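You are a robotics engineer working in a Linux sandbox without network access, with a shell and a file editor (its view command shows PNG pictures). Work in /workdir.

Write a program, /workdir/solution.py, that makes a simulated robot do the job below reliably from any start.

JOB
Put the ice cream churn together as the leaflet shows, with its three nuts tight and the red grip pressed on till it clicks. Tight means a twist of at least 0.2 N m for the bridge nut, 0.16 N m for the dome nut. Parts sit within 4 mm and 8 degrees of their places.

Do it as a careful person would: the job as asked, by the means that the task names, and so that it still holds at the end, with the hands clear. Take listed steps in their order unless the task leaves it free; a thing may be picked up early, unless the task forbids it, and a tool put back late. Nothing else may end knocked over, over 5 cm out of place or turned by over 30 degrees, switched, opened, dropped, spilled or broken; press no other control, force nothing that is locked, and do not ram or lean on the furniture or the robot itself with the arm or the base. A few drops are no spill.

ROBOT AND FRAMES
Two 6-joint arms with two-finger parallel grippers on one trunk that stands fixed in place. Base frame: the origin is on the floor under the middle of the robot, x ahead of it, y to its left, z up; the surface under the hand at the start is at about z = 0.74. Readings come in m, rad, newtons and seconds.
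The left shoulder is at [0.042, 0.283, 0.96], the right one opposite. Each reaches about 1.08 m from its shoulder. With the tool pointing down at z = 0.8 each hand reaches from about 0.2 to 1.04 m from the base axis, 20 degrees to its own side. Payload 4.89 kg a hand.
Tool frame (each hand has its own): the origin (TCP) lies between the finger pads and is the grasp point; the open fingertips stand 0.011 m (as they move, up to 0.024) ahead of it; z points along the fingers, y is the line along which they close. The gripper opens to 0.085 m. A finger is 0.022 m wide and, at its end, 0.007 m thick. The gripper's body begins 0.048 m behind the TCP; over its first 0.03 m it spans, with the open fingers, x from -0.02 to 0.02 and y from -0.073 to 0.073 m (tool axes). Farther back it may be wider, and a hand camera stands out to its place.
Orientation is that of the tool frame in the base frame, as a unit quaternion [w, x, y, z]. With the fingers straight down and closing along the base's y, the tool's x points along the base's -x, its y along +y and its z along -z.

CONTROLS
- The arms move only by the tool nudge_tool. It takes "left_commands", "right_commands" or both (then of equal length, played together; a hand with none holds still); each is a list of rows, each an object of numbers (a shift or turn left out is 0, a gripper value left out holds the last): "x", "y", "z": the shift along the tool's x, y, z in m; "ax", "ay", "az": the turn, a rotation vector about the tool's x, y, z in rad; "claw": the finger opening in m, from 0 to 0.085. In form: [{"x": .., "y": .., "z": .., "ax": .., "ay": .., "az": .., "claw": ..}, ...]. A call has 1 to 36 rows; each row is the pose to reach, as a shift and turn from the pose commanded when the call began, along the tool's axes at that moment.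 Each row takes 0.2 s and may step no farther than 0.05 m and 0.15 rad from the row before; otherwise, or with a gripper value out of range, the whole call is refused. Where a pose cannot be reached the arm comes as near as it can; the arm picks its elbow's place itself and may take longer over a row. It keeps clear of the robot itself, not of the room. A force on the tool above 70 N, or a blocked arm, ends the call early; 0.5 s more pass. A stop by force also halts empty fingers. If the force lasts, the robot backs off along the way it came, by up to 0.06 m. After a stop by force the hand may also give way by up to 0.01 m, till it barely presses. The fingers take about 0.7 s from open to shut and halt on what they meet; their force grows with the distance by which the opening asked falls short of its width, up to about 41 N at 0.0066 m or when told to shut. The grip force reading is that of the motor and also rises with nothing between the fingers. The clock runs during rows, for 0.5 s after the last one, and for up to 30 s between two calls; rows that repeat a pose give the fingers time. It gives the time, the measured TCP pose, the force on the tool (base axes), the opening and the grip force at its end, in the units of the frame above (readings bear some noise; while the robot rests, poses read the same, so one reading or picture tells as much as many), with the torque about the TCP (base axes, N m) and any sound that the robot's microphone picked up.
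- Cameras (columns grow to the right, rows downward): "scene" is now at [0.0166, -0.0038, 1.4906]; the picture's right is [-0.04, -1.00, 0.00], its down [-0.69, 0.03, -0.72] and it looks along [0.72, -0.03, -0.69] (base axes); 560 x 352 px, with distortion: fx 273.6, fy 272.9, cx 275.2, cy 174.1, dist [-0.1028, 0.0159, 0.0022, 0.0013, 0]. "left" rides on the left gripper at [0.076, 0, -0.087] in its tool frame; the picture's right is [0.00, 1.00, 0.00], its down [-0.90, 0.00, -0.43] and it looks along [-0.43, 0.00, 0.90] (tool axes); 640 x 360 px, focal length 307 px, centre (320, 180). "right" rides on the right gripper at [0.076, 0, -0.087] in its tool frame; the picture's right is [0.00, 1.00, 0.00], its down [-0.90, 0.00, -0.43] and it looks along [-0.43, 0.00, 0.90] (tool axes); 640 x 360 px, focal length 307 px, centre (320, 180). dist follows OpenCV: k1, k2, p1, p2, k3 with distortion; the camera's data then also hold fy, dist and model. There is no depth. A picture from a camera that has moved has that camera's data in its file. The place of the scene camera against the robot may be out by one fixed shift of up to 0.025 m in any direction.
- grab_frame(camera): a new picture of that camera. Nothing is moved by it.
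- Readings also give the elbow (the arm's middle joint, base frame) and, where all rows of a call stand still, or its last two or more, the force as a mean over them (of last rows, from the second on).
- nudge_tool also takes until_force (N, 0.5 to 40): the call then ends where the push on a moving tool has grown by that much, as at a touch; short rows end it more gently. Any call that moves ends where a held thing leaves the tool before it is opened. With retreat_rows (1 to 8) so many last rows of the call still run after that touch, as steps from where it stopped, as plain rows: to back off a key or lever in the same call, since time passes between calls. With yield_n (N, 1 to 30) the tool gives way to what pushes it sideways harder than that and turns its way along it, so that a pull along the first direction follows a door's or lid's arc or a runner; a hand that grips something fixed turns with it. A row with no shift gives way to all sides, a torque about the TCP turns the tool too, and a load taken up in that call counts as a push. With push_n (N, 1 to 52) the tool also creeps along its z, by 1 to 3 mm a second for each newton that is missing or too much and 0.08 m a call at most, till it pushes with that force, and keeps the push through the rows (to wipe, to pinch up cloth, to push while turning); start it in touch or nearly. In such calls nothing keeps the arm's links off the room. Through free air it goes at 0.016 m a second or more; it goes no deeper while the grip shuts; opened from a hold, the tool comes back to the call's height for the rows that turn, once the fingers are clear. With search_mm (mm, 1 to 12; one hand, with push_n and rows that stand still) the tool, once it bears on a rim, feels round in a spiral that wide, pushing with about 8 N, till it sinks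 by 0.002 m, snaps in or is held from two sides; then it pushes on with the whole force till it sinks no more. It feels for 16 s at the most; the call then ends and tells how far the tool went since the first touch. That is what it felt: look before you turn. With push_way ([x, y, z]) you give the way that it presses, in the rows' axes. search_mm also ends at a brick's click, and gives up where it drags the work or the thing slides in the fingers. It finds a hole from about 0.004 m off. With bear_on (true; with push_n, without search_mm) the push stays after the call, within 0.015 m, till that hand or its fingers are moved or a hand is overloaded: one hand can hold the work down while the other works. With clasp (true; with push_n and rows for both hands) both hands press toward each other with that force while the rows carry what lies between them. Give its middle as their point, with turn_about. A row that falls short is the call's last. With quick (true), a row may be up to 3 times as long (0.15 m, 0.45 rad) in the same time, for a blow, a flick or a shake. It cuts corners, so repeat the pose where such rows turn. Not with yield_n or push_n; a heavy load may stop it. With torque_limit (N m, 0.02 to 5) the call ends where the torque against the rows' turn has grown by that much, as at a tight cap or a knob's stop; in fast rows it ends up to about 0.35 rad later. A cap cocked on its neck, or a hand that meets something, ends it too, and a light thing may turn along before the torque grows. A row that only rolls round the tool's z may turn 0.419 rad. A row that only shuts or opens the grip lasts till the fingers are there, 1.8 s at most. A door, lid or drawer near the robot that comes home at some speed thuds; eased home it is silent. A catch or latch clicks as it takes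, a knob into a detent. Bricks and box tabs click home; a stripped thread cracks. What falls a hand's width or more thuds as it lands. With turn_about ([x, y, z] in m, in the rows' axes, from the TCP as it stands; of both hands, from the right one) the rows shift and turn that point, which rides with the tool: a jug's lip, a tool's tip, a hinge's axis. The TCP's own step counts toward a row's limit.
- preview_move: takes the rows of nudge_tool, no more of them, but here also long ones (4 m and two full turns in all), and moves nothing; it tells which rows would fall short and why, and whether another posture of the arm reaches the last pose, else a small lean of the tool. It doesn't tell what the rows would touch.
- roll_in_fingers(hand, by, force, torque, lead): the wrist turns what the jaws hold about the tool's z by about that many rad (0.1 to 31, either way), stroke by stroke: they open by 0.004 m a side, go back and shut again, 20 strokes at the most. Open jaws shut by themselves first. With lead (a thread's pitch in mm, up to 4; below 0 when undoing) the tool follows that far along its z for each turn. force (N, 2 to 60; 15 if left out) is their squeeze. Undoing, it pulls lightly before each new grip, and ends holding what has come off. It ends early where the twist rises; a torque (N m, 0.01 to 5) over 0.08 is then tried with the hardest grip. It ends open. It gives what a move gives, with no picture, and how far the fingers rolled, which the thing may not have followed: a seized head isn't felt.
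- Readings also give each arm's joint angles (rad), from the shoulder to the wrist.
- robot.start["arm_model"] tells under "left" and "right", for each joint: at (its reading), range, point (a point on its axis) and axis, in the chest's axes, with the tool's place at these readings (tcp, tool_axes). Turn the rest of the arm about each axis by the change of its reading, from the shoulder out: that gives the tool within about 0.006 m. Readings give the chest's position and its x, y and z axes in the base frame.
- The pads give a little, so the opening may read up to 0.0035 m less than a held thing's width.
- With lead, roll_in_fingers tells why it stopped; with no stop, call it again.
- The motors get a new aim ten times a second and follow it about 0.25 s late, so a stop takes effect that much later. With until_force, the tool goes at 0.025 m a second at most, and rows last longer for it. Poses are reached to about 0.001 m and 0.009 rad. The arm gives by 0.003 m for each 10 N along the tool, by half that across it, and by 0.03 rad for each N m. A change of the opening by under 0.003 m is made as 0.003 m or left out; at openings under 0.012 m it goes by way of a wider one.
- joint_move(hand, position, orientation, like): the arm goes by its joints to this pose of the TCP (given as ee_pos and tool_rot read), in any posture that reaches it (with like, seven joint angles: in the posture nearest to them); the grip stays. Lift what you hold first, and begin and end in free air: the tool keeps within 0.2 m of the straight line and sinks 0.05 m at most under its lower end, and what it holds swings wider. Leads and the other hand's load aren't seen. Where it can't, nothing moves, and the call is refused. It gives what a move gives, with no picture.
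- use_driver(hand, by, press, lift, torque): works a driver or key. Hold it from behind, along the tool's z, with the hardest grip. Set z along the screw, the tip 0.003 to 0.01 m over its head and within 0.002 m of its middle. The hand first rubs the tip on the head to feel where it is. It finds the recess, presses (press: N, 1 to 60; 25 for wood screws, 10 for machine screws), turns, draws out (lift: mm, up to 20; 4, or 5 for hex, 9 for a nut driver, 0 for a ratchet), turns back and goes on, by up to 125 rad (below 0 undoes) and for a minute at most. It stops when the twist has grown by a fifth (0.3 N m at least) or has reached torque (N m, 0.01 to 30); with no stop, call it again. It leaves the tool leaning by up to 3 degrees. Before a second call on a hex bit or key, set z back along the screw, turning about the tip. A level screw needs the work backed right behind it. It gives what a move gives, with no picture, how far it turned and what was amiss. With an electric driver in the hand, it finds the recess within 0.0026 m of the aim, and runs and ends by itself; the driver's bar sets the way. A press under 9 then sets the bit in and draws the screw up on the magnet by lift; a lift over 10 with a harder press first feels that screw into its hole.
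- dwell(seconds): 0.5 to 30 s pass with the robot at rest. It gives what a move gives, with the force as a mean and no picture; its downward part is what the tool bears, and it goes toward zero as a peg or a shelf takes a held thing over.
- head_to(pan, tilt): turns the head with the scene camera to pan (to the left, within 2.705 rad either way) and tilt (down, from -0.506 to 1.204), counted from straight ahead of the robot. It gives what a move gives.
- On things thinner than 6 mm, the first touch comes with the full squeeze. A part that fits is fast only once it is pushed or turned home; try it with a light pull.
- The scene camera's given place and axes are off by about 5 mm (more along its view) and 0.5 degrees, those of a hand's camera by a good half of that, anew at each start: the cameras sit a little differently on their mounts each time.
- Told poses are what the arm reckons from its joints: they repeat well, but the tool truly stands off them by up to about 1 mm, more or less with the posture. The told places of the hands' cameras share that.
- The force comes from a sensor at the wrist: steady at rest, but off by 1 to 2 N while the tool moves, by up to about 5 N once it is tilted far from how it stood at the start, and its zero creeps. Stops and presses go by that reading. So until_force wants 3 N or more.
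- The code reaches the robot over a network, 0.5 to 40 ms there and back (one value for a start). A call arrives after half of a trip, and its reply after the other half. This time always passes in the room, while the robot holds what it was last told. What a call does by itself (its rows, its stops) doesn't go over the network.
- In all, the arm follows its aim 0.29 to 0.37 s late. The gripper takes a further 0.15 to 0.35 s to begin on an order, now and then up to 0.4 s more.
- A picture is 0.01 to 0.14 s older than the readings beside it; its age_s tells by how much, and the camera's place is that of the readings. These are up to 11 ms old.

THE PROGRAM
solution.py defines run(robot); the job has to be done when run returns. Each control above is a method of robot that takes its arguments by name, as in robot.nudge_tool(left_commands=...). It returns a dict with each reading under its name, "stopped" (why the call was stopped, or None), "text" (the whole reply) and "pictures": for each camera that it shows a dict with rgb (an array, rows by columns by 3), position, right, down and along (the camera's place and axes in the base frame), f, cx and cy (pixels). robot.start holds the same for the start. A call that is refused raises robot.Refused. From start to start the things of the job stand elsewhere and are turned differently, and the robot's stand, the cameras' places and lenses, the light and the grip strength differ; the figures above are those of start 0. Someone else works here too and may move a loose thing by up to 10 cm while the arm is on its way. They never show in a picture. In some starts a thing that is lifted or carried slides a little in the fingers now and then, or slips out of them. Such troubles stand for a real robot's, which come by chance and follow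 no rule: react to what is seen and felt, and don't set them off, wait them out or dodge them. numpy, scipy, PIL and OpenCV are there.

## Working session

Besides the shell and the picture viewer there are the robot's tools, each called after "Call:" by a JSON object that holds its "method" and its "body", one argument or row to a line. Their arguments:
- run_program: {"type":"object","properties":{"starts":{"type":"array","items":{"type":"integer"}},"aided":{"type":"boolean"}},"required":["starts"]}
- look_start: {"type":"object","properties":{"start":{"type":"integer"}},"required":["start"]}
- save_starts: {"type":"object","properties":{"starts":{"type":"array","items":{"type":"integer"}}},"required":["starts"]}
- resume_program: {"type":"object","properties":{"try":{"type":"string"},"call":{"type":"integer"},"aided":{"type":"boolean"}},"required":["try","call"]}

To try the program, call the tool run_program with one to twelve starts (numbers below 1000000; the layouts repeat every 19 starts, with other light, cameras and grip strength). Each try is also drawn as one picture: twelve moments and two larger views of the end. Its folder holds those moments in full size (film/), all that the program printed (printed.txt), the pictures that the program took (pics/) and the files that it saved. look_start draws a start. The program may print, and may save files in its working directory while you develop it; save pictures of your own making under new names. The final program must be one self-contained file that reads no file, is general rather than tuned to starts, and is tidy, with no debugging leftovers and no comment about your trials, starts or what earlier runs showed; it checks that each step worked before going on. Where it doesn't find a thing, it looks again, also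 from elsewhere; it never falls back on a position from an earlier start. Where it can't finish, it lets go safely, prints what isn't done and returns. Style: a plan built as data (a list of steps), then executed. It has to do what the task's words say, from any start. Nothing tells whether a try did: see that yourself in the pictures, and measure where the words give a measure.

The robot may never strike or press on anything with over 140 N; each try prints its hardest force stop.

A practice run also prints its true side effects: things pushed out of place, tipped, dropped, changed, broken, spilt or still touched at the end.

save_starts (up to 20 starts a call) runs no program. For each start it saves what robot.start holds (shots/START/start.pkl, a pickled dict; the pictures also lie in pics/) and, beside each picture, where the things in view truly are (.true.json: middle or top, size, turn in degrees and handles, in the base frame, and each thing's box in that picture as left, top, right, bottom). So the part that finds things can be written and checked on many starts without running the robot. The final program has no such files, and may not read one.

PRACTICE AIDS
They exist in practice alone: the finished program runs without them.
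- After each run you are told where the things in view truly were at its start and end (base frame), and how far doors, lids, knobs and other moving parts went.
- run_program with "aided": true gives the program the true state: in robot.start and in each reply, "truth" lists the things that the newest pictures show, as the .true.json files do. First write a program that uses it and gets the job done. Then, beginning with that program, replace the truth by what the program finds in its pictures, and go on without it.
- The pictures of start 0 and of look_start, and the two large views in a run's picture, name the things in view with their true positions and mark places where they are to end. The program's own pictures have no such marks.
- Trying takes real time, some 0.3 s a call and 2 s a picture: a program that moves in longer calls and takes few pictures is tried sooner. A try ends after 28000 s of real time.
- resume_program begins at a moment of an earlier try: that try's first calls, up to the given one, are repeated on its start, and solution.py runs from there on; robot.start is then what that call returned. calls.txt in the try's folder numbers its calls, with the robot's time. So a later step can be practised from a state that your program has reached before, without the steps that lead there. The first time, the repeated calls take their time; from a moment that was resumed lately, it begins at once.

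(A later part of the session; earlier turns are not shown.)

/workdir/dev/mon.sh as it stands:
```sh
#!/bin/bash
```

```bash
cd /workdir; cat src/82_tub.py src/85_work.py src/87_steps.py src/90_plan.py
```

```text
# ----------------------------------------------------------------------------- where the tub should stand

TUB_RADIUS = 0.092


def work_strain(T):
    """How awkward the work on a tub is for the two arms."""
    points = carry(T, [(0, 0, 0.25), (POST_SPAN * MM, 0, 0.22), (-POST_SPAN * MM, 0, 0.22)])
    tools = np.array([moved(DOWN, point) for point in points])
    costs = sorted(min(strain(side, tools).max(), 4.0) for side in SIDE)
    return costs[0] + 0.5 * costs[1]


def tub_place(world, tub):
    """The place within handy reach to which the tub can be slid without meeting a board or the table's edge."""
    spots = grid_over(world.table, np.arange(0.12, 0.4, 0.01), np.arange(-0.15, 0.151, 0.01)).reshape(-1, 3)
    ways = np.linspace(tub.T[:3, 3], spots, 12)
    for board in world.all("board"):
        gaps = board.shape.distance(carry(inverse(board.T), ways.reshape(-1, 3)), 0.2).reshape(len(ways), -1)
        ways = ways[:, gaps.min(0) >= np.minimum(gaps[0], TUB_RADIUS + 0.008)]
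    places = [pose(spot, tub.T[:3, :3]) for spot in ways[-1]]
    return min([tub.T] + places, key=lambda T: work_strain(T) + (0 if T is tub.T else 0.25 + 1.5 * apart(T, tub.T)[0]))


def towing_grasps(tub, way):
    """Grasps on the tub's wall or posts at the side that leads as it slides the given way."""
    lead = np.arctan2(*(way @ tub.T[:3, :3])[1::-1])
    grasps = []
    for off in np.radians((0, 10, -10, 20, -20)):
        grasps += pinches(level(lead + off) * 86 + 72 * Z, 11, (12,), 30, [turn(Z, lead + off - np.pi / 2)], 4 * abs(off))
    for post in (0, np.pi):
        off = abs(wrap(lead - post))
        if off < 0.7:
            grasps += pinches(level(post) * POST_SPAN + 128 * Z, 23.2, (12,), 30, spins(0, 90), 4 * off)
    return grasps


# ----------------------------------------------------------------------------- handling the parts

TOUCH, SQUEEZE = 5.0, 0.009


def grip(thing, move, shots):
    """Go over a thing, look once more, go down and shut the fingers on it."""
    hand, grasp = move.hand, move.grasp
    likeness = inverse(thing.T) @ move.start
    hand.travel(move.start @ grasp.at @ shift(z=-APPROACH), grasp.width + move.spare)
    shot = hand.snap()
    prior = stiffness(0.002, 0.001 if thing.kind == "tub" else 0.01)
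    T, matches = fit(thing.shape, thing.T, shots + [shot], prior, hand.world.solids([thing]), (3, 1.5))
    score = agreement([match for match in matches if match.shot is shot], T)
    log("pregrasp", thing.kind, round(score, 2), step_between(thing.T, T) * 1e3)
    if score < 0.6 * SURE[thing.kind]:
        thing.lost = True
        raise Trouble(f"the {thing.kind} is no longer where it was")
    thing.T = T @ likeness
    tool = thing.T @ grasp.at
    stopped = hand.line(tool @ shift(z=-0.015), 0.006, until_force=TOUCH) or hand.line(tool, 0.003, until_force=TOUCH)
    if not stopped:
        hand.set_fingers(grasp.width - SQUEEZE)
    log("gripped", stopped, round(hand.opening * 1e3, 1), round(grasp.width * 1e3, 1), step_between(tool, hand.tool) * 1e3, hand.force)
    if stopped or not max(0.5 * MM, grasp.width - 6 * MM) < hand.opening < grasp.width + 3 * MM:
        let_go(hand, grasp.width + move.spare)
        raise Trouble(f"the fingers missed the {thing.kind}")
    hold = inverse(hand.tool) @ thing.T
    hand.load, hand.held_width = thing, hand.opening
    hand.hold = moved(hold, Y * (inverse(grasp.at)[1, 3] - hold[1, 3]))


def take(thing, move, shots):
    grip(thing, move, shots)
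    move.hand.go(straight(move.hand.aim, lifted(move.hand.aim, LIFT), 0.006))


def let_go(hand, opening):
    hand.load = None
    hand.set_fingers(opening)
    back = next((back for back in (APPROACH, 0.03, 0.015) if reachable(hand.side, hand.aim @ shift(z=-back))), 0)
    hand.line(hand.aim @ shift(z=-back), 0.01)


def check_hold(hand, shots, gain=0.0):
    """Fit how a part sits in the fingers, allowing for its having slid or swung between them. The new fit is taken if
    it is so many times as good as the old."""
    riding = [copy.copy(shot) for shot in shots]
    for shot in riding:
        shot.screens = [(shape, inverse(shot.tool) @ T) for shape, T in hand.world.solids([hand.load])]
        shot.tool = np.eye(4)
    shape, pads = hand.load.shape, np.array([0, 0, 0.015])
    lever = np.eye(6)
    lever[:3, 3:] = np.cross(np.eye(3), hand.hold[:3, 3] - pads)
    prior = lever.T @ stiffness((0.003, 0.0007, 0.003), (0.04, 0.1, 0.04)) @ lever
    matches, guesses = matches_for(shape, hand.hold, riding, 1.5, strictness=0.3), [hand.hold]
    for scale in (1, 2, 4):
        slips = hand.random.normal(size=(1500, 6)) * (1.5 * MM * scale, 0.5 * MM, 1.5 * MM * scale, 0.04, 0.05 * scale, 0.03)
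        poses = np.array([nudged(pose(pads), slip) for slip in slips]) @ pose(-pads) @ hand.hold
        guesses += list(poses[np.argsort(-sum((match.scan(poses, 1.5) for match in matches), np.zeros(len(poses))))[:3]])
    fits = [fit(shape, guess, riding, prior, (), (4, 2, 1.5), hand.hold) for guess in guesses]
    scores = [agreement(found, T) for T, found in fits]
    scores[0] *= 1.06
    score, hold = max(scores), fits[int(np.argmax(scores))][0]
    log("hold", hand.load.kind, round(score, 2), step_between(hand.hold, hold) * 1e3, "first", round(scores[0], 2), "old", round(agreement(matches, hand.hold), 2))
    if score > max(0.5 * SURE[hand.load.kind], gain * agreement(matches, hand.hold)):
        hand.hold = hold
        hand.load.T = hand.tool @ hold


def set_down(hand, goal):
    hand.travel(lifted(goal @ inverse(hand.hold), LIFT))
    check_hold(hand, [hand.snap()])
    tool = goal @ inverse(hand.hold)
    stopped = hand.line(lifted(tool, 0.007), 0.005, until_force=TOUCH) or hand.line(lifted(tool, -0.004), 0.001, until_force=3)
    log("set down", stopped, step_between(tool, hand.tool) * 1e3, hand.force)
    let_go(hand, hand.opening + 0.012)


def resting_places(world, thing, lane=()):
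    """For each way in which a thing can rest, the most upright first, its poses at the free spots of the table."""
    spots = world.free_spots(thing, lane)[:3]
    for way, (R, _, _) in list(enumerate(RESTS[thing.kind]))[thing.kind == "dasher":]:
        if spots:
            yield np.array([set_on(thing.shape, turn(Z, yaw) @ R, spot) @ likeness for spot in spots
                            for yaw in np.arange(12) * np.pi / 6 for likeness in likenesses(thing.kind)[::1 if way else 99]])


def put_back(hand):
    """Set what a hand holds down on the table."""
    grasp = Grasp(inverse(hand.hold), hand.opening, 0.0)
    for goals in resting_places(hand.world, hand.load):
        costs = strain(hand.side, goals @ grasp.at) + strain(hand.side, lifted(goals @ grasp.at, LIFT))
        found = first_free(hand, hand.load, goals, costs, grasp, LIFT, (0.012,))
        if found:
            return set_down(hand, found[0])
    raise Trouble(f"there is no place to put the {hand.load.kind}")


def put_aside(hands, thing, shots, is_good, lane=()):
    """Move a thing to a free and handy place, as nearly upright as one grasp can make it, at a pose that is good."""
    for goals in resting_places(hands[0].world, thing, lane):
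        for _ in range(10):
            move = plan_move(hands, thing, goals, LIFT, GRASPS[thing.kind] + SIDE_GRASPS.get(thing.kind, []))
            if not move:
                break
            if is_good(move.goal):
                log("aside", thing.kind, round(np.degrees(lean(move.goal))), move.goal[:3, 3])
                take(thing, move, shots)
                set_down(move.hand, move.goal)
                return True
            goals = np.array([T for T in goals if not alike(thing.kind, T, move.goal)]).reshape(-1, 4, 4)
    return False


def clear_away(eyes, thing, lane):
    shots = eyes.locate(thing)
    thing.margin = 0
    return put_aside(eyes.hands, thing, shots, lambda T: True, [lane])


def recover(hands):
    """After trouble: the hands rise clear of the work, and put down what they hold."""
    for hand in hands:
        if hand.load:
            hand.set_fingers(hand.held_width - SQUEEZE)
        if hand.room(hand.aim) < TRAVEL_ROOM:
            hand.line(hand.raised(hand.aim, hand.aim[2, 3] + 0.07), 0.006, until_force=12)
        if hand.load:
            put_back(hand)


# ----------------------------------------------------------------------------- the kinds of step

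HOVER, SEATED, PECKS = 0.014, 0.002, 8


@dataclass(frozen=True)
class FindThings:
    name: str

    def do(self, eyes):
        eyes.survey()


@dataclass(frozen=True)
class DrawTub:
    """Slide the tub to within handy reach, then measure it and the cameras from close by."""
    name: str

    def do(self, eyes):
        world, tub = eyes.world, eyes.world.all("tub")[0]
        goal = tub_place(world, tub)
        if apart(goal, tub.T)[0] > 0.02:
            lane = np.vstack([carry(T, tub.shape.skin) for T in straight(tub.T, goal, 0.01)])
            for thing in world.loose():
                if gap_from_above(thing.skin, lane) < 0.01 and not clear_away(eyes, thing, lane):
                    raise Trouble(f"the {thing.kind} is in the tub's way")
            self.tow(eyes, tub, goal)
        eyes.measure_tub()

    def tow(self, eyes, tub, goal):
        shots = eyes.locate(tub)
        tub.margin = 0
        goal = pose(goal[:3, 3], tub.T[:3, :3])
        move = plan_move(eyes.hands, tub, goal[None], 0.0, towing_grasps(tub, goal[:3, 3] - tub.T[:3, 3]))
        if not move:
            raise Trouble("no grasp on the tub is in reach")
        hand = move.hand
        grip(tub, move, shots)
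        try:
            stopped = hand.line(moved(hand.aim, (goal[:3, 3] - tub.T[:3, 3]) * (1, 1, 0)), 0.008)
            log("towed", stopped, hand.force)
        finally:
            let_go(hand, move.grasp.width + 0.016)
        if stopped:
            raise Trouble(f"the tub does not slide: {stopped}")


class Hole:
    """Where a hole may be, given the spots that were tried: offsets along x, along y and round the part's rim."""

    def __init__(self, random, spread, keyed):
        self.spots = random.normal(size=(600, 3)) * (spread, spread, 0.6 * spread * bool(keyed))
        self.odds = np.ones(len(self.spots))

    def nearness(self, spots):
        return np.exp(-0.5 * ((np.reshape(spots, (-1, 1, 3)) - self.spots) ** 2).sum(-1) / (0.6 * MM) ** 2)

    def likeliest_after(self, miss):
        self.odds *= 1 - 0.85 * self.nearness(miss)[0]
        return self.spots[(self.nearness(self.spots) @ self.odds).argmax()]


def look_from_both_sides(hand, hover, point):
    """Two pictures of a place from either side of the hover pose, with the hand turned as it is there."""
    camera, shots = hover @ hand.mount, []
    for side in (1, -1):
        tools = [moved(hover, point - carry(camera, (side * aside, down, distance)))
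                 for distance in np.arange(0.14, 0.36, 0.02) for aside in (0.055, 0.035) for down in (0.0, -0.03, 0.03)]
        tool = next((T for T in tools if np.isfinite(strain(hand.side, T)) and hand.room(T) > 0.012), None)
        if tool is not None:
            hand.travel(tool)
            shots.append(hand.snap())
    hand.travel(hover)
    return shots if len(shots) == 2 else shots + [hand.snap()]


@dataclass(frozen=True)
class Fit:
    """Put a part at one of its places on a seat. On its way down it may catch at the given heights (mm) over that place,
    and it comes to rest at `rest`. A part that must be turned right to go in is keyed at that radius (mm)."""
    name: str
    kind: str
    seat: str
    places: tuple
    catches: tuple
    rest: float = 0.0
    keyed: float = 0.0
    over_shaft: bool = False

    def do(self, eyes):
        thing, move = self.fetch(eyes)
        hand, seat = move.hand, eyes.world.all(self.seat)[0]
        within = inverse(seat.T) @ move.goal
        for spread in (1.2 * MM, 1.6 * MM, 2.2 * MM):
            goal, mouth = self.line_up(eyes, hand, within)
            if self.lower(hand, goal, mouth, spread):
                break
            hand.go(straight(hand.aim, lifted(hand.aim, goal[2, 3] + self.catches[0] * MM + HOVER - thing.T[2, 3]), 0.006))
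        else:
            raise Trouble(f"the {self.kind} does not go into its place")
        let_go(hand, move.grasp.width + 0.007)
        thing.home = seat.T @ min(self.places, key=lambda T: apart(T @ pose(thing.shape.centre), within @ pose(thing.shape.centre))[0])
        eyes.confirm(hand, thing, lifted(thing.home, self.rest * MM))
        thing.fitted = True

    def plan(self, hands, thing, lying_at=None):
        world = hands[0].world
        seat, taken = world.all(self.seat)[0], [other.T for other in world.all(self.kind) if other.fitted]
        places = [seat.T @ place for place in self.places if all(apart(T, seat.T @ place)[0] > 0.02 for T in taken)]
        goals = np.concatenate([place @ likenesses(self.kind) for place in places])
        with thing.as_if_at(thing.T if lying_at is None else lying_at):
            return plan_move(hands, thing, goals, self.catches[0] * MM + HOVER, GRASPS[self.kind])

    def fetch(self, eyes):
        """Take a part in a grasp with which it can be fitted. Where there is none, lay it down anew or make room."""
        hands, world = eyes.hands, eyes.world
        loose = sorted(world.loose(self.kind) or [eyes.hunt(self.kind)], key=lambda thing: (not thing.lost, lean(thing.T)))
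        thing = next((thing for thing in loose if len(loose) == 1 or thing.lost or self.plan(hands, thing)), loose[0])
        for _ in range(5):
            shots = eyes.locate(thing)
            thing.margin = 0
            move = self.plan(hands, thing)
            if move:
                log("move", move.hand.side, move.grasp.cost, [round(np.degrees(angle_between((T @ move.grasp.at)[:3, 2], -Z))) for T in (move.start, move.goal)])
                take(thing, move, shots)
                return thing, move
            neighbours = sorted((other for other in world.loose() if other is not thing and gap_from_above(other.skin, thing.skin) < 0.1),
                                key=lambda other: gap_from_above(other.skin, thing.skin))
            if not (put_aside(hands, thing, shots, lambda T: self.plan(hands, thing, T))
                    or put_aside(hands, thing, shots, lambda T: not alike(self.kind, T, thing.T))
                    or any(clear_away(eyes, other, thing.skin) for other in neighbours)):
                break
        raise Trouble(f"no grasp on the {self.kind} was found")

    def line_up(self, eyes, hand, within):
        """Measure the held part and its seat. Returns the part's goal and the place where it first meets the work."""
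        thing, seat = hand.load, eyes.world.all(self.seat)[0]
        goal, entry = seat.T @ within, self.catches[0] * MM
        shots = look_from_both_sides(hand, lifted(goal @ inverse(hand.hold), entry + HOVER), goal[:3, 3] + 0.8 * entry * Z)
        check_hold(hand, shots)
        for shot in shots:
            shot.screens = [(thing.shape, shot.tool @ hand.hold)]
        eyes.remeasure(seat, shots, [thing])
        goal = seat.T @ within
        goal = frame(goal[:3, 3], goal[:3, 2] if self.seat == "crank" else Z * np.sign(goal[2, 2]), goal[:3, 0])
        mouth = goal[:3, 3]
        if self.over_shaft:
            dasher = eyes.world.all("dasher")[0]
            eyes.remeasure(dasher, shots, [thing])
            mouth = carry(dasher.T, (0, 0, SHAFT_TOP * MM))
        if hand.room([lifted(goal @ inverse(hand.hold), rise) for rise in (0, entry / 2, entry)], loaded=False) < -1.5 * MM:
            raise Trouble(f"the {self.kind} has slid too far in the fingers")
        return goal, mouth

    def heights(self, top):
        """The heights of a part on its way down, in short steps wherever it may meet something."""
        heights = [top]
        while heights[-1] > (self.rest - 4) * MM:
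            near = any(-4 * MM < heights[-1] - catch * MM < 7 * MM for catch in (*self.catches, self.rest))
            heights.append(heights[-1] - (1.3 * MM if near else 5 * MM))
        return heights[1:]

    def lower(self, hand, goal, mouth, spread):
        """Bring a held part down on its place. Where it catches, lift it a little and try close by."""
        thing, entry, rim = hand.load, self.catches[0] * MM, (self.keyed or 1e9) * MM
        offset, top, lowest_catch = np.zeros(3), entry + 5 * MM, np.inf

        def part_at(height, offset):
            toward_mouth = (mouth - goal[:3, 3]) * ramp(height, entry - 0.032, entry - 0.022)
            return nudged(goal, np.r_[toward_mouth[:2] + offset[:2], height, 0, 0, offset[2] / rim])

        def tool_at(height):
            return part_at(height, offset) @ inverse(hand.hold)

        hand.line(tool_at(entry + HOVER), 0.01)
        for _ in range(PECKS):
            hand.line(tool_at(top), 0.003, until_force=TOUCH)
            stopped = hand.play([tool_at(height) for height in self.heights(top)], until_force=TOUCH)
            log("peck", stopped, round((thing.T[2, 3] - goal[2, 3]) * 1e3, 1), step_between(part_at(thing.T[2, 3] - goal[2, 3], np.zeros(3)), thing.T) * 1e3, hand.force)
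            check_hold(hand, [hand.snap()], gain=1.25)
            height = thing.T[2, 3] - goal[2, 3]
            miss = step_between(part_at(height, np.zeros(3)), thing.T)
            if height < self.rest * MM + SEATED and np.linalg.norm(miss[3:5]) < 0.1:
                return True
            if height < lowest_catch - 2.5 * MM:
                hole, lowest_catch = Hole(hand.random, spread, self.keyed), height
            offset = hole.likeliest_after((*miss[:2], miss[5] * self.keyed * MM))
            top = height + 3 * MM
            hand.play([lifted(hand.aim, 3 * MM)])
        return False


def straight_down_on(hands, thing, height, opening, cost=lambda hand, tools: 0.0):
    """The handiest hand and pose with the fingers straight down, their tips at a height over a fitted part's origin."""
    tip = carry(thing.T, (0, 0, height))
    tools = np.array([moved(turn(Z, yaw) @ DOWN, tip + tip_ahead(opening) * Z) for yaw in np.arange(24) * np.pi / 12])
    options = [(total, hand, tool) for hand in hands
               for total, tool in zip(strain(hand.side, tools) + strain(hand.side, lifted(tools, APPROACH)) + cost(hand, tools), tools)]
    for total, hand, tool in sorted(options, key=first):
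        if np.isfinite(total) and hand.room([tool, lifted(tool, 0.02), lifted(tool, APPROACH)], opening, [thing]) > 0:
            return hand, tool
    raise Trouble(f"no hand gets straight down on the {thing.kind}")


def next_to_fasten(world, kind):
    return next(thing for thing in world.all(kind) if thing.fitted and not thing.fast)


@dataclass(frozen=True)
class Tighten:
    """Screw a nut home with the given twist (N m). The fingertips come to a height (mm) over its foot."""
    name: str
    kind: str
    twist: float
    height: float

    def do(self, eyes):
        thing = next_to_fasten(eyes.world, self.kind)
        width = GRASPS[self.kind][0].width
        hand, tool = straight_down_on(eyes.hands, thing, self.height * MM, width + 0.012)
        hand.travel(lifted(tool, APPROACH), width + 0.012)
        before = thing.T
        eyes.remeasure(thing, look_from_both_sides(hand, hand.aim, thing.centre))
        tool = moved(tool, (thing.T[:3, 3] - before[:3, 3]) * (1, 1, 0))
        hand.line(lifted(tool, 0.02), 0.006)
        if hand.line(tool, 0.003, until_force=TOUCH):
            raise Trouble(f"the fingers do not get round the {self.kind}")
        for _ in range(5):
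            reply = hand.robot.roll_in_fingers(hand=hand.side, by=14, force=30, torque=self.twist, lead=1.0)
            hand.take_reply(reply)
            log("rolled", extras(reply), step_between(tool, hand.tool) * 1e3, hand.force)
            if reply["stopped"]:
                break
        let_go(hand, width + 0.012)
        eyes.confirm(hand, thing, thing.home)
        if "torque asked" not in (reply["stopped"] or ""):
            raise Trouble(f"the {self.kind} did not come tight")
        thing.fast = True


@dataclass(frozen=True)
class Press:
    """Press a part home with the shut fingers, ever harder up to the given force (N), till it clicks."""
    name: str
    kind: str
    force: float

    def do(self, eyes):
        thing = next_to_fasten(eyes.world, self.kind)
        hand, tool = straight_down_on(eyes.hands, thing, thing.shape.points[:, 2].max(), 0.0)
        hand.travel(lifted(tool, APPROACH), 0.0)
        hand.line(lifted(tool, 0.008), 0.006, until_force=TOUCH)
        stopped = hand.line(lifted(tool, -0.012), 0.0013, until_force=TOUCH)
        log("touched", stopped, step_between(tool, hand.tool) * 1e3, extras(hand.reply))
        for force in np.linspace(self.force / 3, self.force, 3):
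            hand.play([hand.aim] * 10, push_n=float(force))
            log("pressed", force, step_between(tool, hand.tool) * 1e3, hand.force, extras(hand.reply))
            if "click" in hand.reply["text"]:
                break
        clicked = "click" in hand.reply["text"]
        hand.line(lifted(tool, APPROACH), 0.01)
        eyes.confirm(hand, thing, thing.home)
        if not clicked:
            raise Trouble(f"the {self.kind} did not click")
        thing.fast = True


# ----------------------------------------------------------------------------- the plan


def up(height, x=0.0):
    return shift(x * MM, 0, height * MM)


POCKETS = tuple(pocket_place(k, TUB_FLOOR) for k in range(4))
STUDS = (up(149.8, POST_SPAN), up(149.8, -POST_SPAN))
ACROSS = (up(157) @ turn(Z, np.pi / 2), up(157) @ turn(Z, -np.pi / 2))
PLAN = [
    FindThings("find the parts"),
    DrawTub("draw the tub within reach"),
    Fit("put the can into the tub", "can", "tub", (up(TUB_FLOOR),), (73, 6)),
    *[Fit(f"put freezer pack {k} into a pocket", "pack", "tub", POCKETS, (100, 71, 26), keyed=22) for k in (1, 2, 3, 4)],
    Fit("put the dasher into the can", "dasher", "can", (up(4),), (96, 81, 9)),
    Fit("put the rim ring on the can", "ring", "can", (up(91),), (90, 9)),
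    Fit("put the lid on the ring", "lid", "ring", (up(9),), (81, 71, 61, 3), over_shaft=True),
    Fit("put the bridge on the studs", "bridge", "tub", (up(POST_TOP),), (55, 35, 21), keyed=POST_SPAN),
    Fit("put a bridge nut on its stud", "nut", "tub", STUDS, (11,), rest=5.5),
    Tighten("tighten that bridge nut", "nut", twist=0.3, height=7.5),
    Fit("put the other bridge nut on its stud", "nut", "tub", STUDS, (11,), rest=5.5),
    Tighten("tighten the other bridge nut", "nut", twist=0.3, height=7.5),
    Fit("put the bush into the bridge", "bush", "bridge", (up(1.8),), (53, 44, 33, 8), over_shaft=True),
    Fit("put the spacer on the shaft", "spacer", "dasher", (up(143.8),), (33, 24, 13)),
    Fit("put the crank on the shaft's square", "crank", "dasher", ACROSS, (20, 10), keyed=5),
    Fit("put the dome nut on the shaft", "dome", "dasher", (up(168.6),), (8,), rest=4),
    Tighten("tighten the dome nut", "dome", twist=0.24, height=2),
    Fit("put the red grip on the crank's pin", "grip", "crank", (up(11.6, -CRANK_THROW),), (21.5,), rest=10),
    Press("press the red grip on till it clicks", "grip", force=50),
]
TRIES = 4


def set_up(robot):
    world = World()
    hands = [Hand(robot, side, world) for side in SIDE]
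    hands[0].other, hands[1].other = hands[::-1]
    return Eyes(robot, world, hands)


def attempt(robot, action, *arguments):
    """Do something; tell what trouble there was, if any. Returns whether there was none."""
    try:
        action(*arguments)
    except (Trouble, robot.Refused) as trouble:
        print(f"Trouble: {trouble}")
        log("TROUBLE", trouble)
        return False
    return True


def carry_out(robot, eyes, step):
    for _ in range(TRIES):
        if attempt(robot, step.do, eyes):
            return True
        if not any(attempt(robot, recover, eyes.hands) for _ in range(2)):
            break
    return False


def run(robot):
    eyes = set_up(robot)
    undone = list(itertools.dropwhile(lambda step: carry_out(robot, eyes, step), PLAN))
    for hand in eyes.hands:
        attempt(robot, hand.park)
    if undone:
        print("Not done: " + "; ".join(step.name for step in undone) + ".")
    else:
        print("The churn is put together.")
```

```bash
cd /workdir; cat dev/head.py dev/harness.py dev/rec.py dev/go.sh dev/build.sh dev/offline.py dev/ev.py dev/dv.py dev/lg.sh dev/mon.sh; ls runs | tail -30; free -m; nproc; df -h /workdir | tail -1
```

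```text
import contextlib
import copy
import functools
import itertools
from dataclasses import dataclass

import cv2
import numpy as np
from scipy.spatial import cKDTree
from scipy.spatial.transform import Rotation

import os, json, traceback
np.set_printoptions(precision=4,suppress=True,linewidth=200)
REC=None
def extras(r): return {k:v for k,v in r.items() if not k.startswith(('left','right','chest','head','stopped in')) and k not in('pictures','truth','text') and v is not None}
def log(*a):
    a=[np.round(x,1 if np.abs(x).max()>2 or len(x)==6 else 4) if isinstance(x,np.ndarray) else x.replace('the force on the tool changed by as much as was asked; the commanded pose now lies on the row\'s line, as far along as the tool got','F').replace(' hand)',')').replace('stopped in ','') if isinstance(x,str) else x for x in a]
    with open('log.txt','a') as f: print('[%d]'%(REC.n if REC else 0),*a,file=f)
def dump(w,name,index):
    pickle.dump(dict(index=index,call=REC.n,table=w.world.table,things=[{k:v for k,v in t.__dict__.items() if k!='shape'} for t in w.world.things if t.kind!='unseen'],mounts=[h.mount for h in w.hands],replies=[{k:v for k,v in h.reply.items() if k not in('pictures','truth')} for h in w.hands],aims=[h.aim for h in w.hands]),open(name,'wb'))
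def restore(w,f):
    d=pickle.load(open(f,'rb')); w.world.table=d['table']; REC.n=d['call']
    for s in d['things']:
        t=Thing(s['kind'],s['T']); t.__dict__.update(s); w.world.things.append(t)
    for h,m,a in zip(w.hands,d['mounts'],d['aims']): h.mount=m; h.aim=a
    return d['index']
def run(robot):
    global REC
    REC=robot=Rec(robot); t0=time.time(); cfg=json.load(open('/workdir/dev/cfg.json')); i0=0
    if cfg.get('resume'):
        robot.start=dict(robot.start,pictures=pickle.load(open(os.path.dirname(cfg['resume'])+'/start.pkl','rb'))['pictures'])
    pickle.dump(robot.start,open('start.pkl','wb'))
    w=set_up(robot)
    if cfg.get('resume'): i0=restore(w,cfg['resume'])
    try:
        for i,step in list(enumerate(PLAN))[i0:cfg.get('stop')]:
            dump(w,'state%d.pkl'%i,i); robot.tag='%d %s'%(i,getattr(step,'kind','')); log('== %d %s real %.0f sim %.0f'%(i,step.name,time.time()-t0,robot.last['t']))
            if not carry_out(robot,w,step): print('FAILED at',i,step.name); break
        else:
            dump(w,'state%d.pkl'%(i+1),i+1); print('== end call',REC.n,round(time.time()-t0))
            if not cfg.get('stop'):
                for h in w.hands: attempt(robot,h.park)
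    except Exception: log(traceback.format_exc()); print(i,step.name,traceback.format_exc()[-200:])
    finally: robot.save(); log({k:(v[0],round(v[1])) for k,v in robot.times.items()},'cpu',round(time.process_time()))
import pickle, time
class Rec:
    """dev wrapper: records pictures"""
    def __init__(s,robot):
        s.r=robot; s.start=robot.start; s.Refused=robot.Refused; s.shots=[]; s.last=robot.start; s.tag=''; s.truth={}; s.n=0; s.note=None; s.times={}
        s.see(robot.start)
    def see(s,r):
        s.now=r.get('truth') or []
        for t in s.now:
            if t['name'] not in('freezer pack','bridge nut'): s.truth[t['name']]=t
    def __getattr__(s,name):
        f=getattr(s.r,name)
        def call(**kw):
            t=time.time(); r=f(**kw); c=s.times.setdefault(name,[0,0]); c[0]+=1; c[1]+=time.time()-t; s.n+=(name!='preview_move')
            if name=='grab_frame':
                p=dict(r['pictures'][kw['camera']]); s.see(r)
                p.update(hand=kw['camera'],tag=s.tag,truth=r.get('truth'),call=s.n,note=s.note,state={k:v for k,v in s.last.items() if k not in('pictures','truth','text')})
                s.shots.append(p)
            elif name!='preview_move':
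                s.last=r
                odd=[l for l in r['text'].split('\n') if l.strip() and not l.startswith(('left_','right_','chest','head','t:','fingers rolled','strokes','stopped')) and 'changed by as much as was asked' not in l and 'joints allow' not in l]
                if odd: log('TEXT',name,' | '.join(odd)[:400],list(extras(r)))
            return r
        return call
    def save(s): pickle.dump(s.shots,open('shots.pkl','wb'))
NAMES={'churn tub':'tub','cream can':'can','freezer pack':'pack','churn dasher':'dasher','rim ring':'ring','churn lid':'lid','churn bridge':'bridge','brass bush':'bush','short spacer':'spacer','churn crank':'crank','bridge nut':'nut','dome nut':'dome','crank grip':'grip'}
#!/bin/bash
# go.sh [resume state file or -] [stop]
cd /workdir; python3 -c "
import json,sys,pickle
r=sys.argv[1] if len(sys.argv)>1 and sys.argv[1]!='-' else None
json.dump({'resume':r and '/workdir/'+r,'stop':int(sys.argv[2]) if len(sys.argv)>2 else None},open('dev/cfg.json','w'))
if r: print('call',pickle.load(open(r,'rb'))['call'])" "$@"
dev/build.sh dev/rec.py dev/harness.py; python3 -c "import runpy;runpy.run_path('solution.py')"; python3 -m pyflakes solution.py 2>/dev/null | head
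#!/bin/bash
cd /workdir; cat dev/head.py src/*.py "$@" > solution.py
exec(open('/workdir/dev/dims.py').read())
def world_of(st):
    H,S,poses,P=survey_data(st); f=f'/tmp/w{st}.pkl'
    if not os.path.exists(f):
        sc=Shot(P['pictures']['scene']); T0,_=find_table(S+[sc]); V=PlanView(S,T0@shift(-.03,-.63),.72,1.26); found=[]
        for kind in ['tub','board','board','leaflet','bridge','lid','ring','pack','pack','pack','pack','can','dasher','crank','grip','bush','dome','spacer','nut','nut']:
            o=[(SHAPES[k],T) for k,T in found]
            a,T=sighting(kind,PlanView(S+[sc],T0@shift(.42,-.5),.4,1.0) if kind=='leaflet' else V,o,[(SHAPES[k],T) for k,T in found if k!='board' or kind=='board'])
            tt=[Tt for k,Tt,_ in poses if k==kind and np.linalg.norm(carry(Tt,SHAPES[k].centre)-carry(T,SHAPES[k].centre))<.015]
            if lean(T)<.06: T=pose(T[:3,3])@turn(Z,heading(T))
            found.append((kind,T))
        pickle.dump((T0,found),open(f,'wb'))
    W=World(); W.table,found=pickle.load(open(f,'rb'))
    for k,T in found:
        if k not in('board','tub','leaflet'):
            lo=lowest(k,T); T=moved(T,Z*(min((TABLE,BOARD,.756),key=lambda z:abs(z-lo))-lo))
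        W.things.append(Thing(k,squared_up(k,T),0 if k=='board' else .003))
        if k=='board':
            B=T@turn(Z,np.pi*(abs(heading(inverse(W.table)@T))>1.57)); W.things.append(Thing('racks' if (inverse(W.table)@T)[1,3]>0 else 'holders',B,.001))
    class R: start=P
    hands=[Hand(R,h,W) for h in SIDE]
    return W,hands

def why(hand,tool,w):
    q=joints_for(hand.side,tool); W=hand.world
    b=hand.balls(tool,q,w); r=W.room(b[:,None]); i=r.argmin(); ng=len(gripper_balls(round(w/MM)))
    who=[t.kind for t in W.things if W.room(b[i][None,None],[t])[0]>r[i]+1e-6]
    return '%.0fmm %s %s'%(r[i]*1e3,'grip%s'%np.round(carry(inverse(tool),b[i,:3])*1e3) if i<ng else 'arm%d'%(i-ng),who or 'room%s'%b[i,:3])
def skewed(G,deg):
    return [Grasp(g.at@about((0,0,tip_ahead(g.width)),turn(X,np.radians(d)))@shift(z=-back),g.width,g.cost) for g in G for d in (deg,-deg) for back in (g.width/2*np.sin(np.radians(deg)),)]
def any_pick(hands,th,G):
    starts=th.T@likenesses(th.kind); opts=[]
    for h in hands:
        for g in G:
            c=strain(h.side,starts@g.at)+.5*strain(h.side,lifted(starts@g.at,LIFT)); opts.append((g.cost+c.min(),h,g,c))
    opts=[o for o in sorted(opts,key=first) if np.isfinite(o[0])]
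    for _,h,g,c in opts:
        r=first_free(h,th,starts,c,g,LIFT,(.016,.008))
        if r: return 'ok %s lean %.0f cost %.1f'%(h.side,np.degrees(angle_between((r[0]@g.at)[:3,2],-Z)),g.cost)
    if not opts: return 'unreachable'
    return 'blocked: '+' | '.join(why(h,starts[c.argmin()]@g.at,g.width+.008) for _,h,g,c in opts[:3])
def log(*a): pass
def extras(r): return {}
def worker_at(run,index):
    d=pickle.load(open(f'/workdir/runs/{run}/state{index}.pkl','rb'))
    class R: start=dict(d['replies'][1],**{k:v for k,v in d['replies'][0].items() if k.startswith('left')})
    w=set_up(R); w.world.table=d['table']
    for s in d['things']:
        if not isinstance(s,dict): s=dict(zip(('kind','T','margin','fitted'),s))
        t=Thing(s['kind'],s['T']); t.__dict__.update(s); w.world.things.append(t)
    for h,m,r in zip(w.hands,d['mounts'],d['replies']): h.mount=m; h.reply=r; h.aim=h.tool
    return w
exec(open('/workdir/dev/dv.py').read()); exec(open('/workdir/dev/offline.py').read())
def first_truth(run,upto=('0',)):
    P=pickle.load(open(f'runs/{run}/start.pkl','rb')); out=list(P.get('truth') or [])
    for p in pickle.load(open(f'runs/{run}/shots.pkl','rb')):
        if p['tag'].split(' ')[0] in upto or p['tag']=='' or p['tag']=='survey':
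            for t in p['truth'] or []:
                if not any(o['name']==t['name'] and np.linalg.norm(np.subtract(o['centre'],t['centre']))<0.004 for o in out): out.append(t)
    return [t for t in out if t['name'] in NAMES]
def errors(things,truth):
    bad=[]
    for t in truth:
        k=NAMES[t['name']]; c=[np.linalg.norm(o.centre-t['centre']) for o in things if o.kind==k]
        if not c or min(c)>.006: bad.append((k,t['centre'],t['tilt'],round(min(c,default=9)*1e3)))
    return bad
import glob,pickle,time,json,sys
import os
for _f in ('/workdir/v/a.png',):
    if os.path.exists(_f): os.remove(_f)
_src=open('/workdir/dev/head.py').read()+''.join(open(f).read() for f in sorted(glob.glob('/workdir/src/*.py')))
open('/tmp/_all.py','w').write(_src)
exec(compile(_src,'/tmp/_all.py','exec'))
np.set_printoptions(precision=3,suppress=True,linewidth=170)
class FakeHand:
    def __init__(s,side): s.side=side; s.mount=NOMINAL_MOUNT.copy()
def load(path):
    H={h:FakeHand(h) for h in SIDE}; out=[]
    for p in pickle.load(open(path,'rb')):
        s=Shot(p,H[p['hand']],p['state'][p['hand']+'_grip_width']); s.tag=p['tag']; s.truth=p['truth']; s.state=p['state']; out.append(s)
    return H,out
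def savei(n,im): cv2.imwrite(n,np.ascontiguousarray(im[...,::-1]))
def overlay(shot,shape,T,size=400,others=(),gamma=0.8,centre=None,radius=None,dots=True):
    c=carry(T,shape.centre if centre is None else centre); d=np.linalg.norm(c-shot.camera[:3,3])
    px=shot.pixels(c); r=(radius or shape.radius)/d*shot.focal*1.15+3; k=size/(2*r)
    A=np.array([[k,0,size/2-k*px[0]],[0,k,size/2-k*px[1]]])
    im=cv2.warpAffine((255*(shot.rgb/255.)**gamma).astype(np.uint8),A,(size,size),flags=cv2.INTER_CUBIC)
    if dots:
        m=Match(shot,shape,T,2,list(others)+(shot.fingers() if not np.allclose(T,shot.tool) else []),spacing=min(3,7/k))
        if len(m):
            w=m.misses(T,1.0)[1]
            for p,q in zip(m.pixels,w):
                cv2.circle(im,tuple(np.round((A@[*p,1])*16).astype(int)),14,(0,255,0) if q>0.4 else (255,0,255),-1,cv2.LINE_AA,4)
    return im
def grid(ims,cols):
    ims=list(ims)
    while len(ims)%cols: ims.append(np.zeros_like(ims[0]))
    return np.vstack([np.hstack(ims[i:i+cols]) for i in range(0,len(ims),cols)])
def joint_fit(items,hands,reaches=(10,6,3,2,2),verbose=False):
    """items: list of [shape,T,shots,prior]; fits poses and mounts"""
    hs=list(hands); n=len(items); Pm=stiffness(0.003,0.006); anchors=[it[1] for it in items]
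    for reach in reaches:
        for rep in range(3):
            N=6*(n+len(hs)); H=np.zeros((N,N)); g=np.zeros(N)
            for i,(shape,T,shots,prior) in enumerate(items):
                H[6*i:6*i+6,6*i:6*i+6]+=prior; g[6*i:6*i+6]+=prior@step_between(T,anchors[i])
                for s in shots:
                    m=Match(s,shape,T,reach,s.fingers())
                    if len(m)<6: continue
                    a,b,t=m.equations(T,reach*(0.8,0.6,0.4)[rep]); j=n+hs.index(s.hand)
                    J=np.zeros((len(t),N)); J[:,6*i:6*i+6]=a; J[:,6*j:6*j+6]=b; H+=J.T@J; g+=J.T@t
            for j,h in enumerate(hs):
                k=6*(n+j); H[k:k+6,k:k+6]+=Pm; g[k:k+6]+=Pm@step_between(h.mount,NOMINAL_MOUNT)
            d=np.linalg.solve(H,g)
            for i in range(n): items[i][1]=nudged(items[i][1],d[6*i:6*i+6])
            for j,h in enumerate(hs): h.mount=nudged(h.mount,d[6*(n+j):6*(n+j)+6])
    return np.sqrt(np.diag(np.linalg.inv(H)))
def scene_px(p,P):
    C=pose(p['position'],np.column_stack([p['right'],p['down'],p['along']])); q=carry(inverse(C),P)
    x,y=q[...,0]/q[...,2],q[...,1]/q[...,2]; k1,k2,p1,p2,k3=p['dist']; r=x*x+y*y; g=1+k1*r+k2*r*r
    return np.stack([(x*g+2*p1*x*y+p2*(r+2*x*x))*p['f']+p['cx']-.5,(y*g+p1*(r+2*y*y)+2*p2*x*y)*p['fy']+p['cy']-.5],-1)
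def mapgrid(xr,yr,z,k):
    xs=np.arange(xr[1],xr[0],-1/k); ys=np.arange(yr[1],yr[0],-1/k)
    return np.stack(np.broadcast_arrays(xs[:,None],ys[None],z),-1)
def gridlines(im,xr,yr,k,step=0.1):
    im=np.ascontiguousarray(im); ov=im.copy()
    for x in np.arange(np.ceil(xr[0]/step)*step,xr[1],step):
        r=int((xr[1]-x)*k); cv2.line(ov,(0,r),(im.shape[1],r),(255,255,0)); cv2.putText(im,'%.2f'%x,(0,r),0,.35,(255,0,0))
    for y in np.arange(np.ceil(yr[0]/step)*step,yr[1],step):
        c=int((yr[1]-y)*k); cv2.line(ov,(c,0),(c,im.shape[0]),(255,255,0)); cv2.putText(im,'%.2f'%y,(c,10),0,.35,(255,0,0))
    return cv2.addWeighted(im,.7,ov,.3,0)
exec(open('/workdir/dev/rec.py').read())
def truths(S):
    out=[]
    for s in S:
        for t in s.truth or []:
            if not any(o['name']==t['name'] and np.linalg.norm(np.subtract(o['centre'],t['centre']))<0.004 for o in out): out.append(t)
    return out
def mosaic(S,G):
    W=np.array([s.plan(s.clear_view(),G)>0.99 for s in S]); I=np.array([s.plan(s.smooth,G) for s in S]); I[~W]=np.nan
    with np.errstate(all='ignore'):
        import warnings; warnings.simplefilter('ignore'); return np.nan_to_num(np.nanmedian(I,0)).astype(np.uint8)
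#!/bin/bash
# lg.sh run from to : log between step indices
awk -v a="$2" -v b="${3:-$2}" '/\] == /{on=($3>=a && $3<=b)} on' /workdir/runs/$1/log.txt | sed -e 's/  */ /g' -e 's/\[ /[/g' | cut -c1-${W:-170}
#!/bin/bash
002_start10
003_start10
004_start10
005_start15
006_start12
006_start15
007_start0
008_start19
008_start20
008_start21
008_start22
008_start23
008_start24
008_start25
008_start26
008_start27
008_start28
009_start0
010_start0
011_start0
011_start22
011_start26
012_start0
013_start26
014_start29
014_start30
014_start31
014_start32
014_start33
014_start38
               total        used        free      shared  buff/cache   available
Mem:            3984         304        3741          13         125        3680
Swap:              0           0           0
2
/dev/vda        252G  3.4G   78G   5% /
```

View /workdir/start0/pics/000_scene.png

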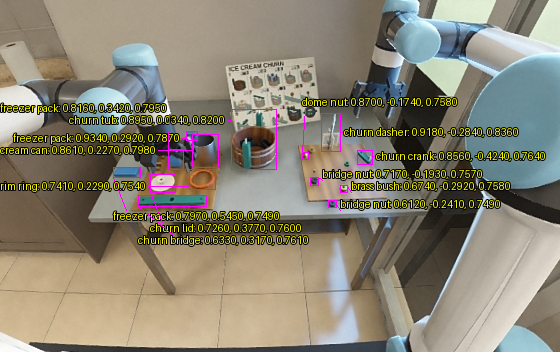

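```bash
cd /workdir; W=260 dev/lg.sh 014_start38 11 12 | head -60; W=260 dev/lg.sh 014_start38 17 19 | head -70; cat runs/014_start38/printed.txt | tail -20; ls runs/014_start38
```

```text
[468] == 11 put a bridge nut on its stud real 1296 sim 885
[472] locate nut 0.45 0.51 [0.6122 -0.241 0.7488] 0 0.7399
[472] move right 0.0 [0, 0]
[474] pregrasp nut 0.43 [0. 0.2 0. 10.3 3.9 -0.1]
[477] gripped None 27.1 27.2 [0.1 0.2 -0.1 -2.3 6.1 -0. ] [-0.3 -0.4 0.1]
[484] hold nut 0.45 [-0.3 -0.4 1.7 28.8 52.6 -2.8] first 0.45 old 0.36
[484] seat tub 0.52 [0.1 -0.5 0.1 -0.3 -0.8 -0.3] [0.6985 0.0653 0.7399]
[487] peck row 12 (right): F 4.5 [0.1 -0.4 0. -2.6 0.6 -1. ] [0.9 0. 0.3]
[488] hold nut 0.4 [1. -0.2 -0.6 5.7 36.2 -2.6] first 0.4 old 0.38
[493] confirm nut 0.45 [-1. -0. 0.8 52.7 30. 0.1] 1.1 3.5
[493] == 12 tighten that bridge nut real 1376 sim 938
[499] seat nut 0.45 [0.5 -0.5 -0.2 0.1 -0.1 0. ] [0.5975 0.0877 0.8956]
[502] rolled {'t': 1007.2, 'fingers rolled': 13.998, 'strokes': 6} [-0.1 -0.8 -0.8 4.4 -7.9 -1434.8] [-0.1 -0.3 -0.2]
[503] rolled {'t': 1073.3, 'fingers rolled': 13.998, 'strokes': 6} [-0.7 -0.3 -2.4 -6.1 -16.2 266.7] [-0.2 -0.9 0. ]
[504] rolled {'stopped': 'the twist at the wrist rose to the torque asked for', 't': 1125.0, 'fingers rolled': 10.105, 'strokes': 6} [-0.6 -0.2 -3.7 -7.5 -18.8 494.1] [-0.1 -0.2 0. ]
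[509] confirm nut 0.42 [-0.6 -1.2 0.4 -3.1 -15. 0. ] 1.4 0.9
[721] == 17 put the crank on the shaft's square real 2620 sim 1702
[725] locate crank 0.57 0.6 [0.856 -0.4238 0.764 ] 0 0.7475
[725] move right 0.0 [0, 1]
[727] pregrasp crank 0.6 [0. 0.1 0.3 0.4 -2.1 0.9]
[730] gripped None 24.8 25.0 [0.5 -0.1 -0.1 -1.7 -2.2 1.2] [-0.1 -0.8 0.5]
[732] LOST {'stopped': 'stopped in row 4 (right hand): the held thing left the tool; the commanded pose is now the measured one', 't': 1721.0, 'stopped in row 4 (right hand)': 'the held thing left the tool; the commanded pose is now the measured one'}
[732] TROUBLE the crank has slipped out of the fingers
[739] search crank 0.18 0.6
[743] locate crank 0.59 0.61 [0.8498 -0.4001 0.7647] 0 0.7482
[743] move right 0.0 [0, 1]
[745] pregrasp crank 0.65 [-0. 0. -0.1 6.1 1.7 -0.3]
[748] gripped None 25.3 25.0 [-0. 0.3 0.1 -2.6 1. -3. ] [0.3 -0.7 0. ]
[754] hold crank 0.54 [0.8 -0.1 -0.6 9.3 20.8 -6.1] first 0.54 old 0.4
[754] seat dasher 0.45 [-1. 1. -0.7 5.5 6.6 7.2] [0.6989 0.0666 0.7575]
[757] peck row 7 (right): F 21.6 [-0. 0.3 0. -2.2 3.4 5.6] [0. -1.5 0.3]
[758] hold crank 0.6 [-1.7 0.3 0.4 -11.1 -155.3 2.8] first 0.6 old 0.28
[761] peck row 22 (right): F 0.1 [0.6 -0.7 0. 1.2 -4.7 33.3] [-0.3 -0.6 0.6]
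[762] hold crank 0.58 [0.5 0.2 -0.9 -20. -19.5 -1.9] first 0.58 old 0.53
[769] confirm crank 0.6 [0.2 -1.1 1. 103.9 -41.9 13.3] 3.4 6.5
[769] == 18 put the dome nut on the shaft real 2737 sim 1785
[774] locate dome 0.38 0.43 [0.8695 -0.1737 0.7588] 0 0.7489
[774] move right 0.7 [15, 15]
[776] pregrasp dome 0.44 [0. -0.1 -0.1 4.6 1.3 -0.2]
[779] gripped None 23.7 23.0 [-0.1 -0.4 -0.1 1.4 -0.3 1.2] [-0.2 -0.2 0.7]
[785] hold dome 0.48 [-0. -0.3 -0.3 18.7 -9.3 -1.4] first 0.48 old 0.43
[785] seat dasher 0.28 [-0.2 -0.2 1.7 3.9 -0.5 -0.2] [0.6986 0.0664 0.7592]
[788] peck row 8 (right): F 8.3 [1. 0.4 0. 1.3 0.4 1.6] [-0.7 0.2 0.8]
[789] hold dome 0.46 [1.4 -0.3 -0.6 23.9 30. -2.8] first 0.46 old 0.28
[792] peck row 8 (right): F 6.2 [-0.8 -0.8 0. -5.4 -1.2 -1.2] [-0.3 0. 0.7]
[793] hold dome 0.49 [0.4 -0.1 -0.1 11.1 21.3 2.9] first 0.49 old 0.44
[796] peck row 7 (right): F 6.1 [0.5 0.2 0. 1.2 -1.5 -2.3] [-1.4 -0.7 0.3]
[797] hold dome 0.47 [0.7 -0.1 -0.4 11.1 26.8 -5. ] first 0.47 old 0.42
[800] peck row 7 (right): F 6.3 [0.5 -0.5 0. 3. -2.2 -2. ] [-0.7 -0.3 -0.1]
[801] hold dome 0.47 [0.5 -0.1 -0. 14.9 24.4 0.1] first 0.47 old 0.41
[804] peck row 7 (right): F 6.2 [0.2 0.4 0. 3. -2.2 -2. ] [0.3 -0.6 0.5]
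[805] hold dome 0.47 [0.4 -0.1 -0. 9.6 20. 1.6] first 0.47 old 0.42
[808] peck row 7 (right): F 6.2 [-1.5 0.5 0. -1.3 1.9 8. ] [0. -0.5 0.5]
[809] hold dome 0.49 [0.2 -0. 0.3 9.1 10.6 1.2] first 0.49 old 0.4
[812] peck row 6 (right): F 6.3 [0.4 -0.4 0. -0.4 5.7 -2.3] [-1.6 -0.1 -0.6]
[813] hold dome 0.49 [0.3 -0. 0.4 13.1 22.2 5. ] first 0.49 old 0.42
[816] peck row 4 (right): F 8.6 [2.1 0. 0. -5.3 -0.9 -0.5] [-0.1 0. 0.7]
[817] hold dome 0.45 [-0.2 -0.1 0.7 19.8 8.6 -1.6] first 0.45 old 0.41
[824] hold dome 0.49 [-0.5 -0. 0.9 -3.8 0.5 -10.7] first 0.49 old 0.45
[824] seat dasher 0.29 [0.3 -0.1 -0.9 9.3 0.4 0.7] [0.6989 0.0663 0.7583]
[827] peck row 9 (right): F 6.7 [-0. 0.1 0. -3.2 -0.2 1.3] [-0.2 0.1 0.7]
[828] hold dome 0.45 [0.9 -0. -0.8 10.9 26.5 -5.2] first 0.45 old 0.41
[831] peck row 6 (right): F 6.4 [-1. 1.1 0. -3.2 -0.2 1.3] [0.3 -0.4 1.2]
[832] hold dome 0.45 [0.8 0. -0.5 12.5 20.9 -5.6] first 0.45 old 0.4
[835] peck row 5 (right): F 6.7 [0.7 0.1 0. -0.7 2.9 -6.9] [-0.9 0.2 0.5]
[836] hold dome 0.48 [1.1 -0.1 -0.9 16. 28.1 -6. ] first 0.48 old 0.42
[839] peck row 7 (right): F 6.5 [-0.3 -0.7 0. -1.6 -0.9 3.4] [-0.3 -0.5 1. ]
[840] hold dome 0.46 [1.1 -0. -0.7 9.2 44.8 -7.9] first 0.46 old 0.4
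[843] peck row 6 (right): F 6.8 [-1.5 -0.4 0. 0.9 -6.1 2.3] [-0.4 0.5 0.3]
[844] hold dome 0.45 [1.1 -0.1 -0.8 11.1 43.6 -6.2] first 0.45 old 0.4
[847] peck row 5 (right): F 8.7 [1.3 -0.3 0. -0.7 2.9 -6.9] [0. -0.7 0.8]
[848] hold dome 0.44 [0.4 -0.1 -0.1 22.5 24.9 -6.3] first 0.44 old 0.39
[851] peck row 6 (right): F 9.0 [0.7 -1.6 0. 1.7 -4.2 2.2] [-1.1 -0.3 0.2]
[852] hold dome 0.43 [0.3 -0.1 0. 16.7 26.2 -4.6] first 0.43 old 0.41
[855] peck row 6 (right): F 9.0 [0. 1.1 0. 0.8 4.6 1.4] [-0.5 -0.1 1. ]
[856] hold dome 0.44 [0.5 -0.1 -0.3 24.8 27.3 -6.9] first 0.44 old 0.39
[863] hold dome 0.48 [0. 0. 0.3 1.5 18.9 -2.6] first 0.48 old 0.45
[863] seat dasher 0.32 [-0.5 -0.8 0.4 -6.6 -5.5 6.4] [0.6984 0.0656 0.7587]
[866] peck row 10 (right): F 5.9 [-0.1 0.4 0. 2.7 2. -2.5] [0.3 -0.4 0.2]
[867] hold dome 0.47 [1. -0.2 -1.3 17.7 10.2 -2.4] first 0.47 old 0.42
[872] confirm dome 0.46 [0.3 0.5 1.8 31.3 -3. -0.1] 1.8 1.8
[872] == 19 tighten the dome nut real 3102 sim 1915
[879] seat dome 0.44 [0.2 -0.2 0.2 0.3 -0.1 0. ] [0.6974 0.0651 0.9333]
[882] rolled {'t': 1984.4, 'fingers rolled': 13.998, 'strokes': 6} [0.2 -0.3 0. 8.4 -3.3 -1430.7] [-0.8 1. -0.6]
[883] rolled {'t': 2047.1, 'fingers rolled': 13.998, 'strokes': 6} [0.5 -0.7 -0.4 15.4 -6.1 281.8] [-0.9 0.3 0. ]
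[884] rolled {'t': 2101.0, 'fingers rolled': 13.998, 'strokes': 6} [1.8 -0.8 -0.7 18.1 -8.8 -1156.1] [-0.6 0.3 -0.7]
Trouble: the pack does not go into its place
Trouble: the pack has slipped out of the fingers
Trouble: the bush has slipped out of the fingers
Trouble: the bush has slipped out of the fingers
Trouble: the bush is not to be seen
Trouble: the crank has slipped out of the fingers
Trouble: the dome did not come tight
Trouble: the dome did not come tight
Trouble: the dome did not come tight
Trouble: the dome did not come tight
FAILED at 19 tighten the dome nut
calls.txt
film
film.png
log.txt
pics
printed.txt
shots.pkl
solution.py
start.pkl
state0.pkl
state1.pkl
state10.pkl
state11.pkl
state12.pkl
state13.pkl
state14.pkl
state15.pkl
state16.pkl
state17.pkl
state18.pkl
state19.pkl
state2.pkl
state3.pkl
state4.pkl
state5.pkl
state6.pkl
state7.pkl
state8.pkl
state9.pkl
```

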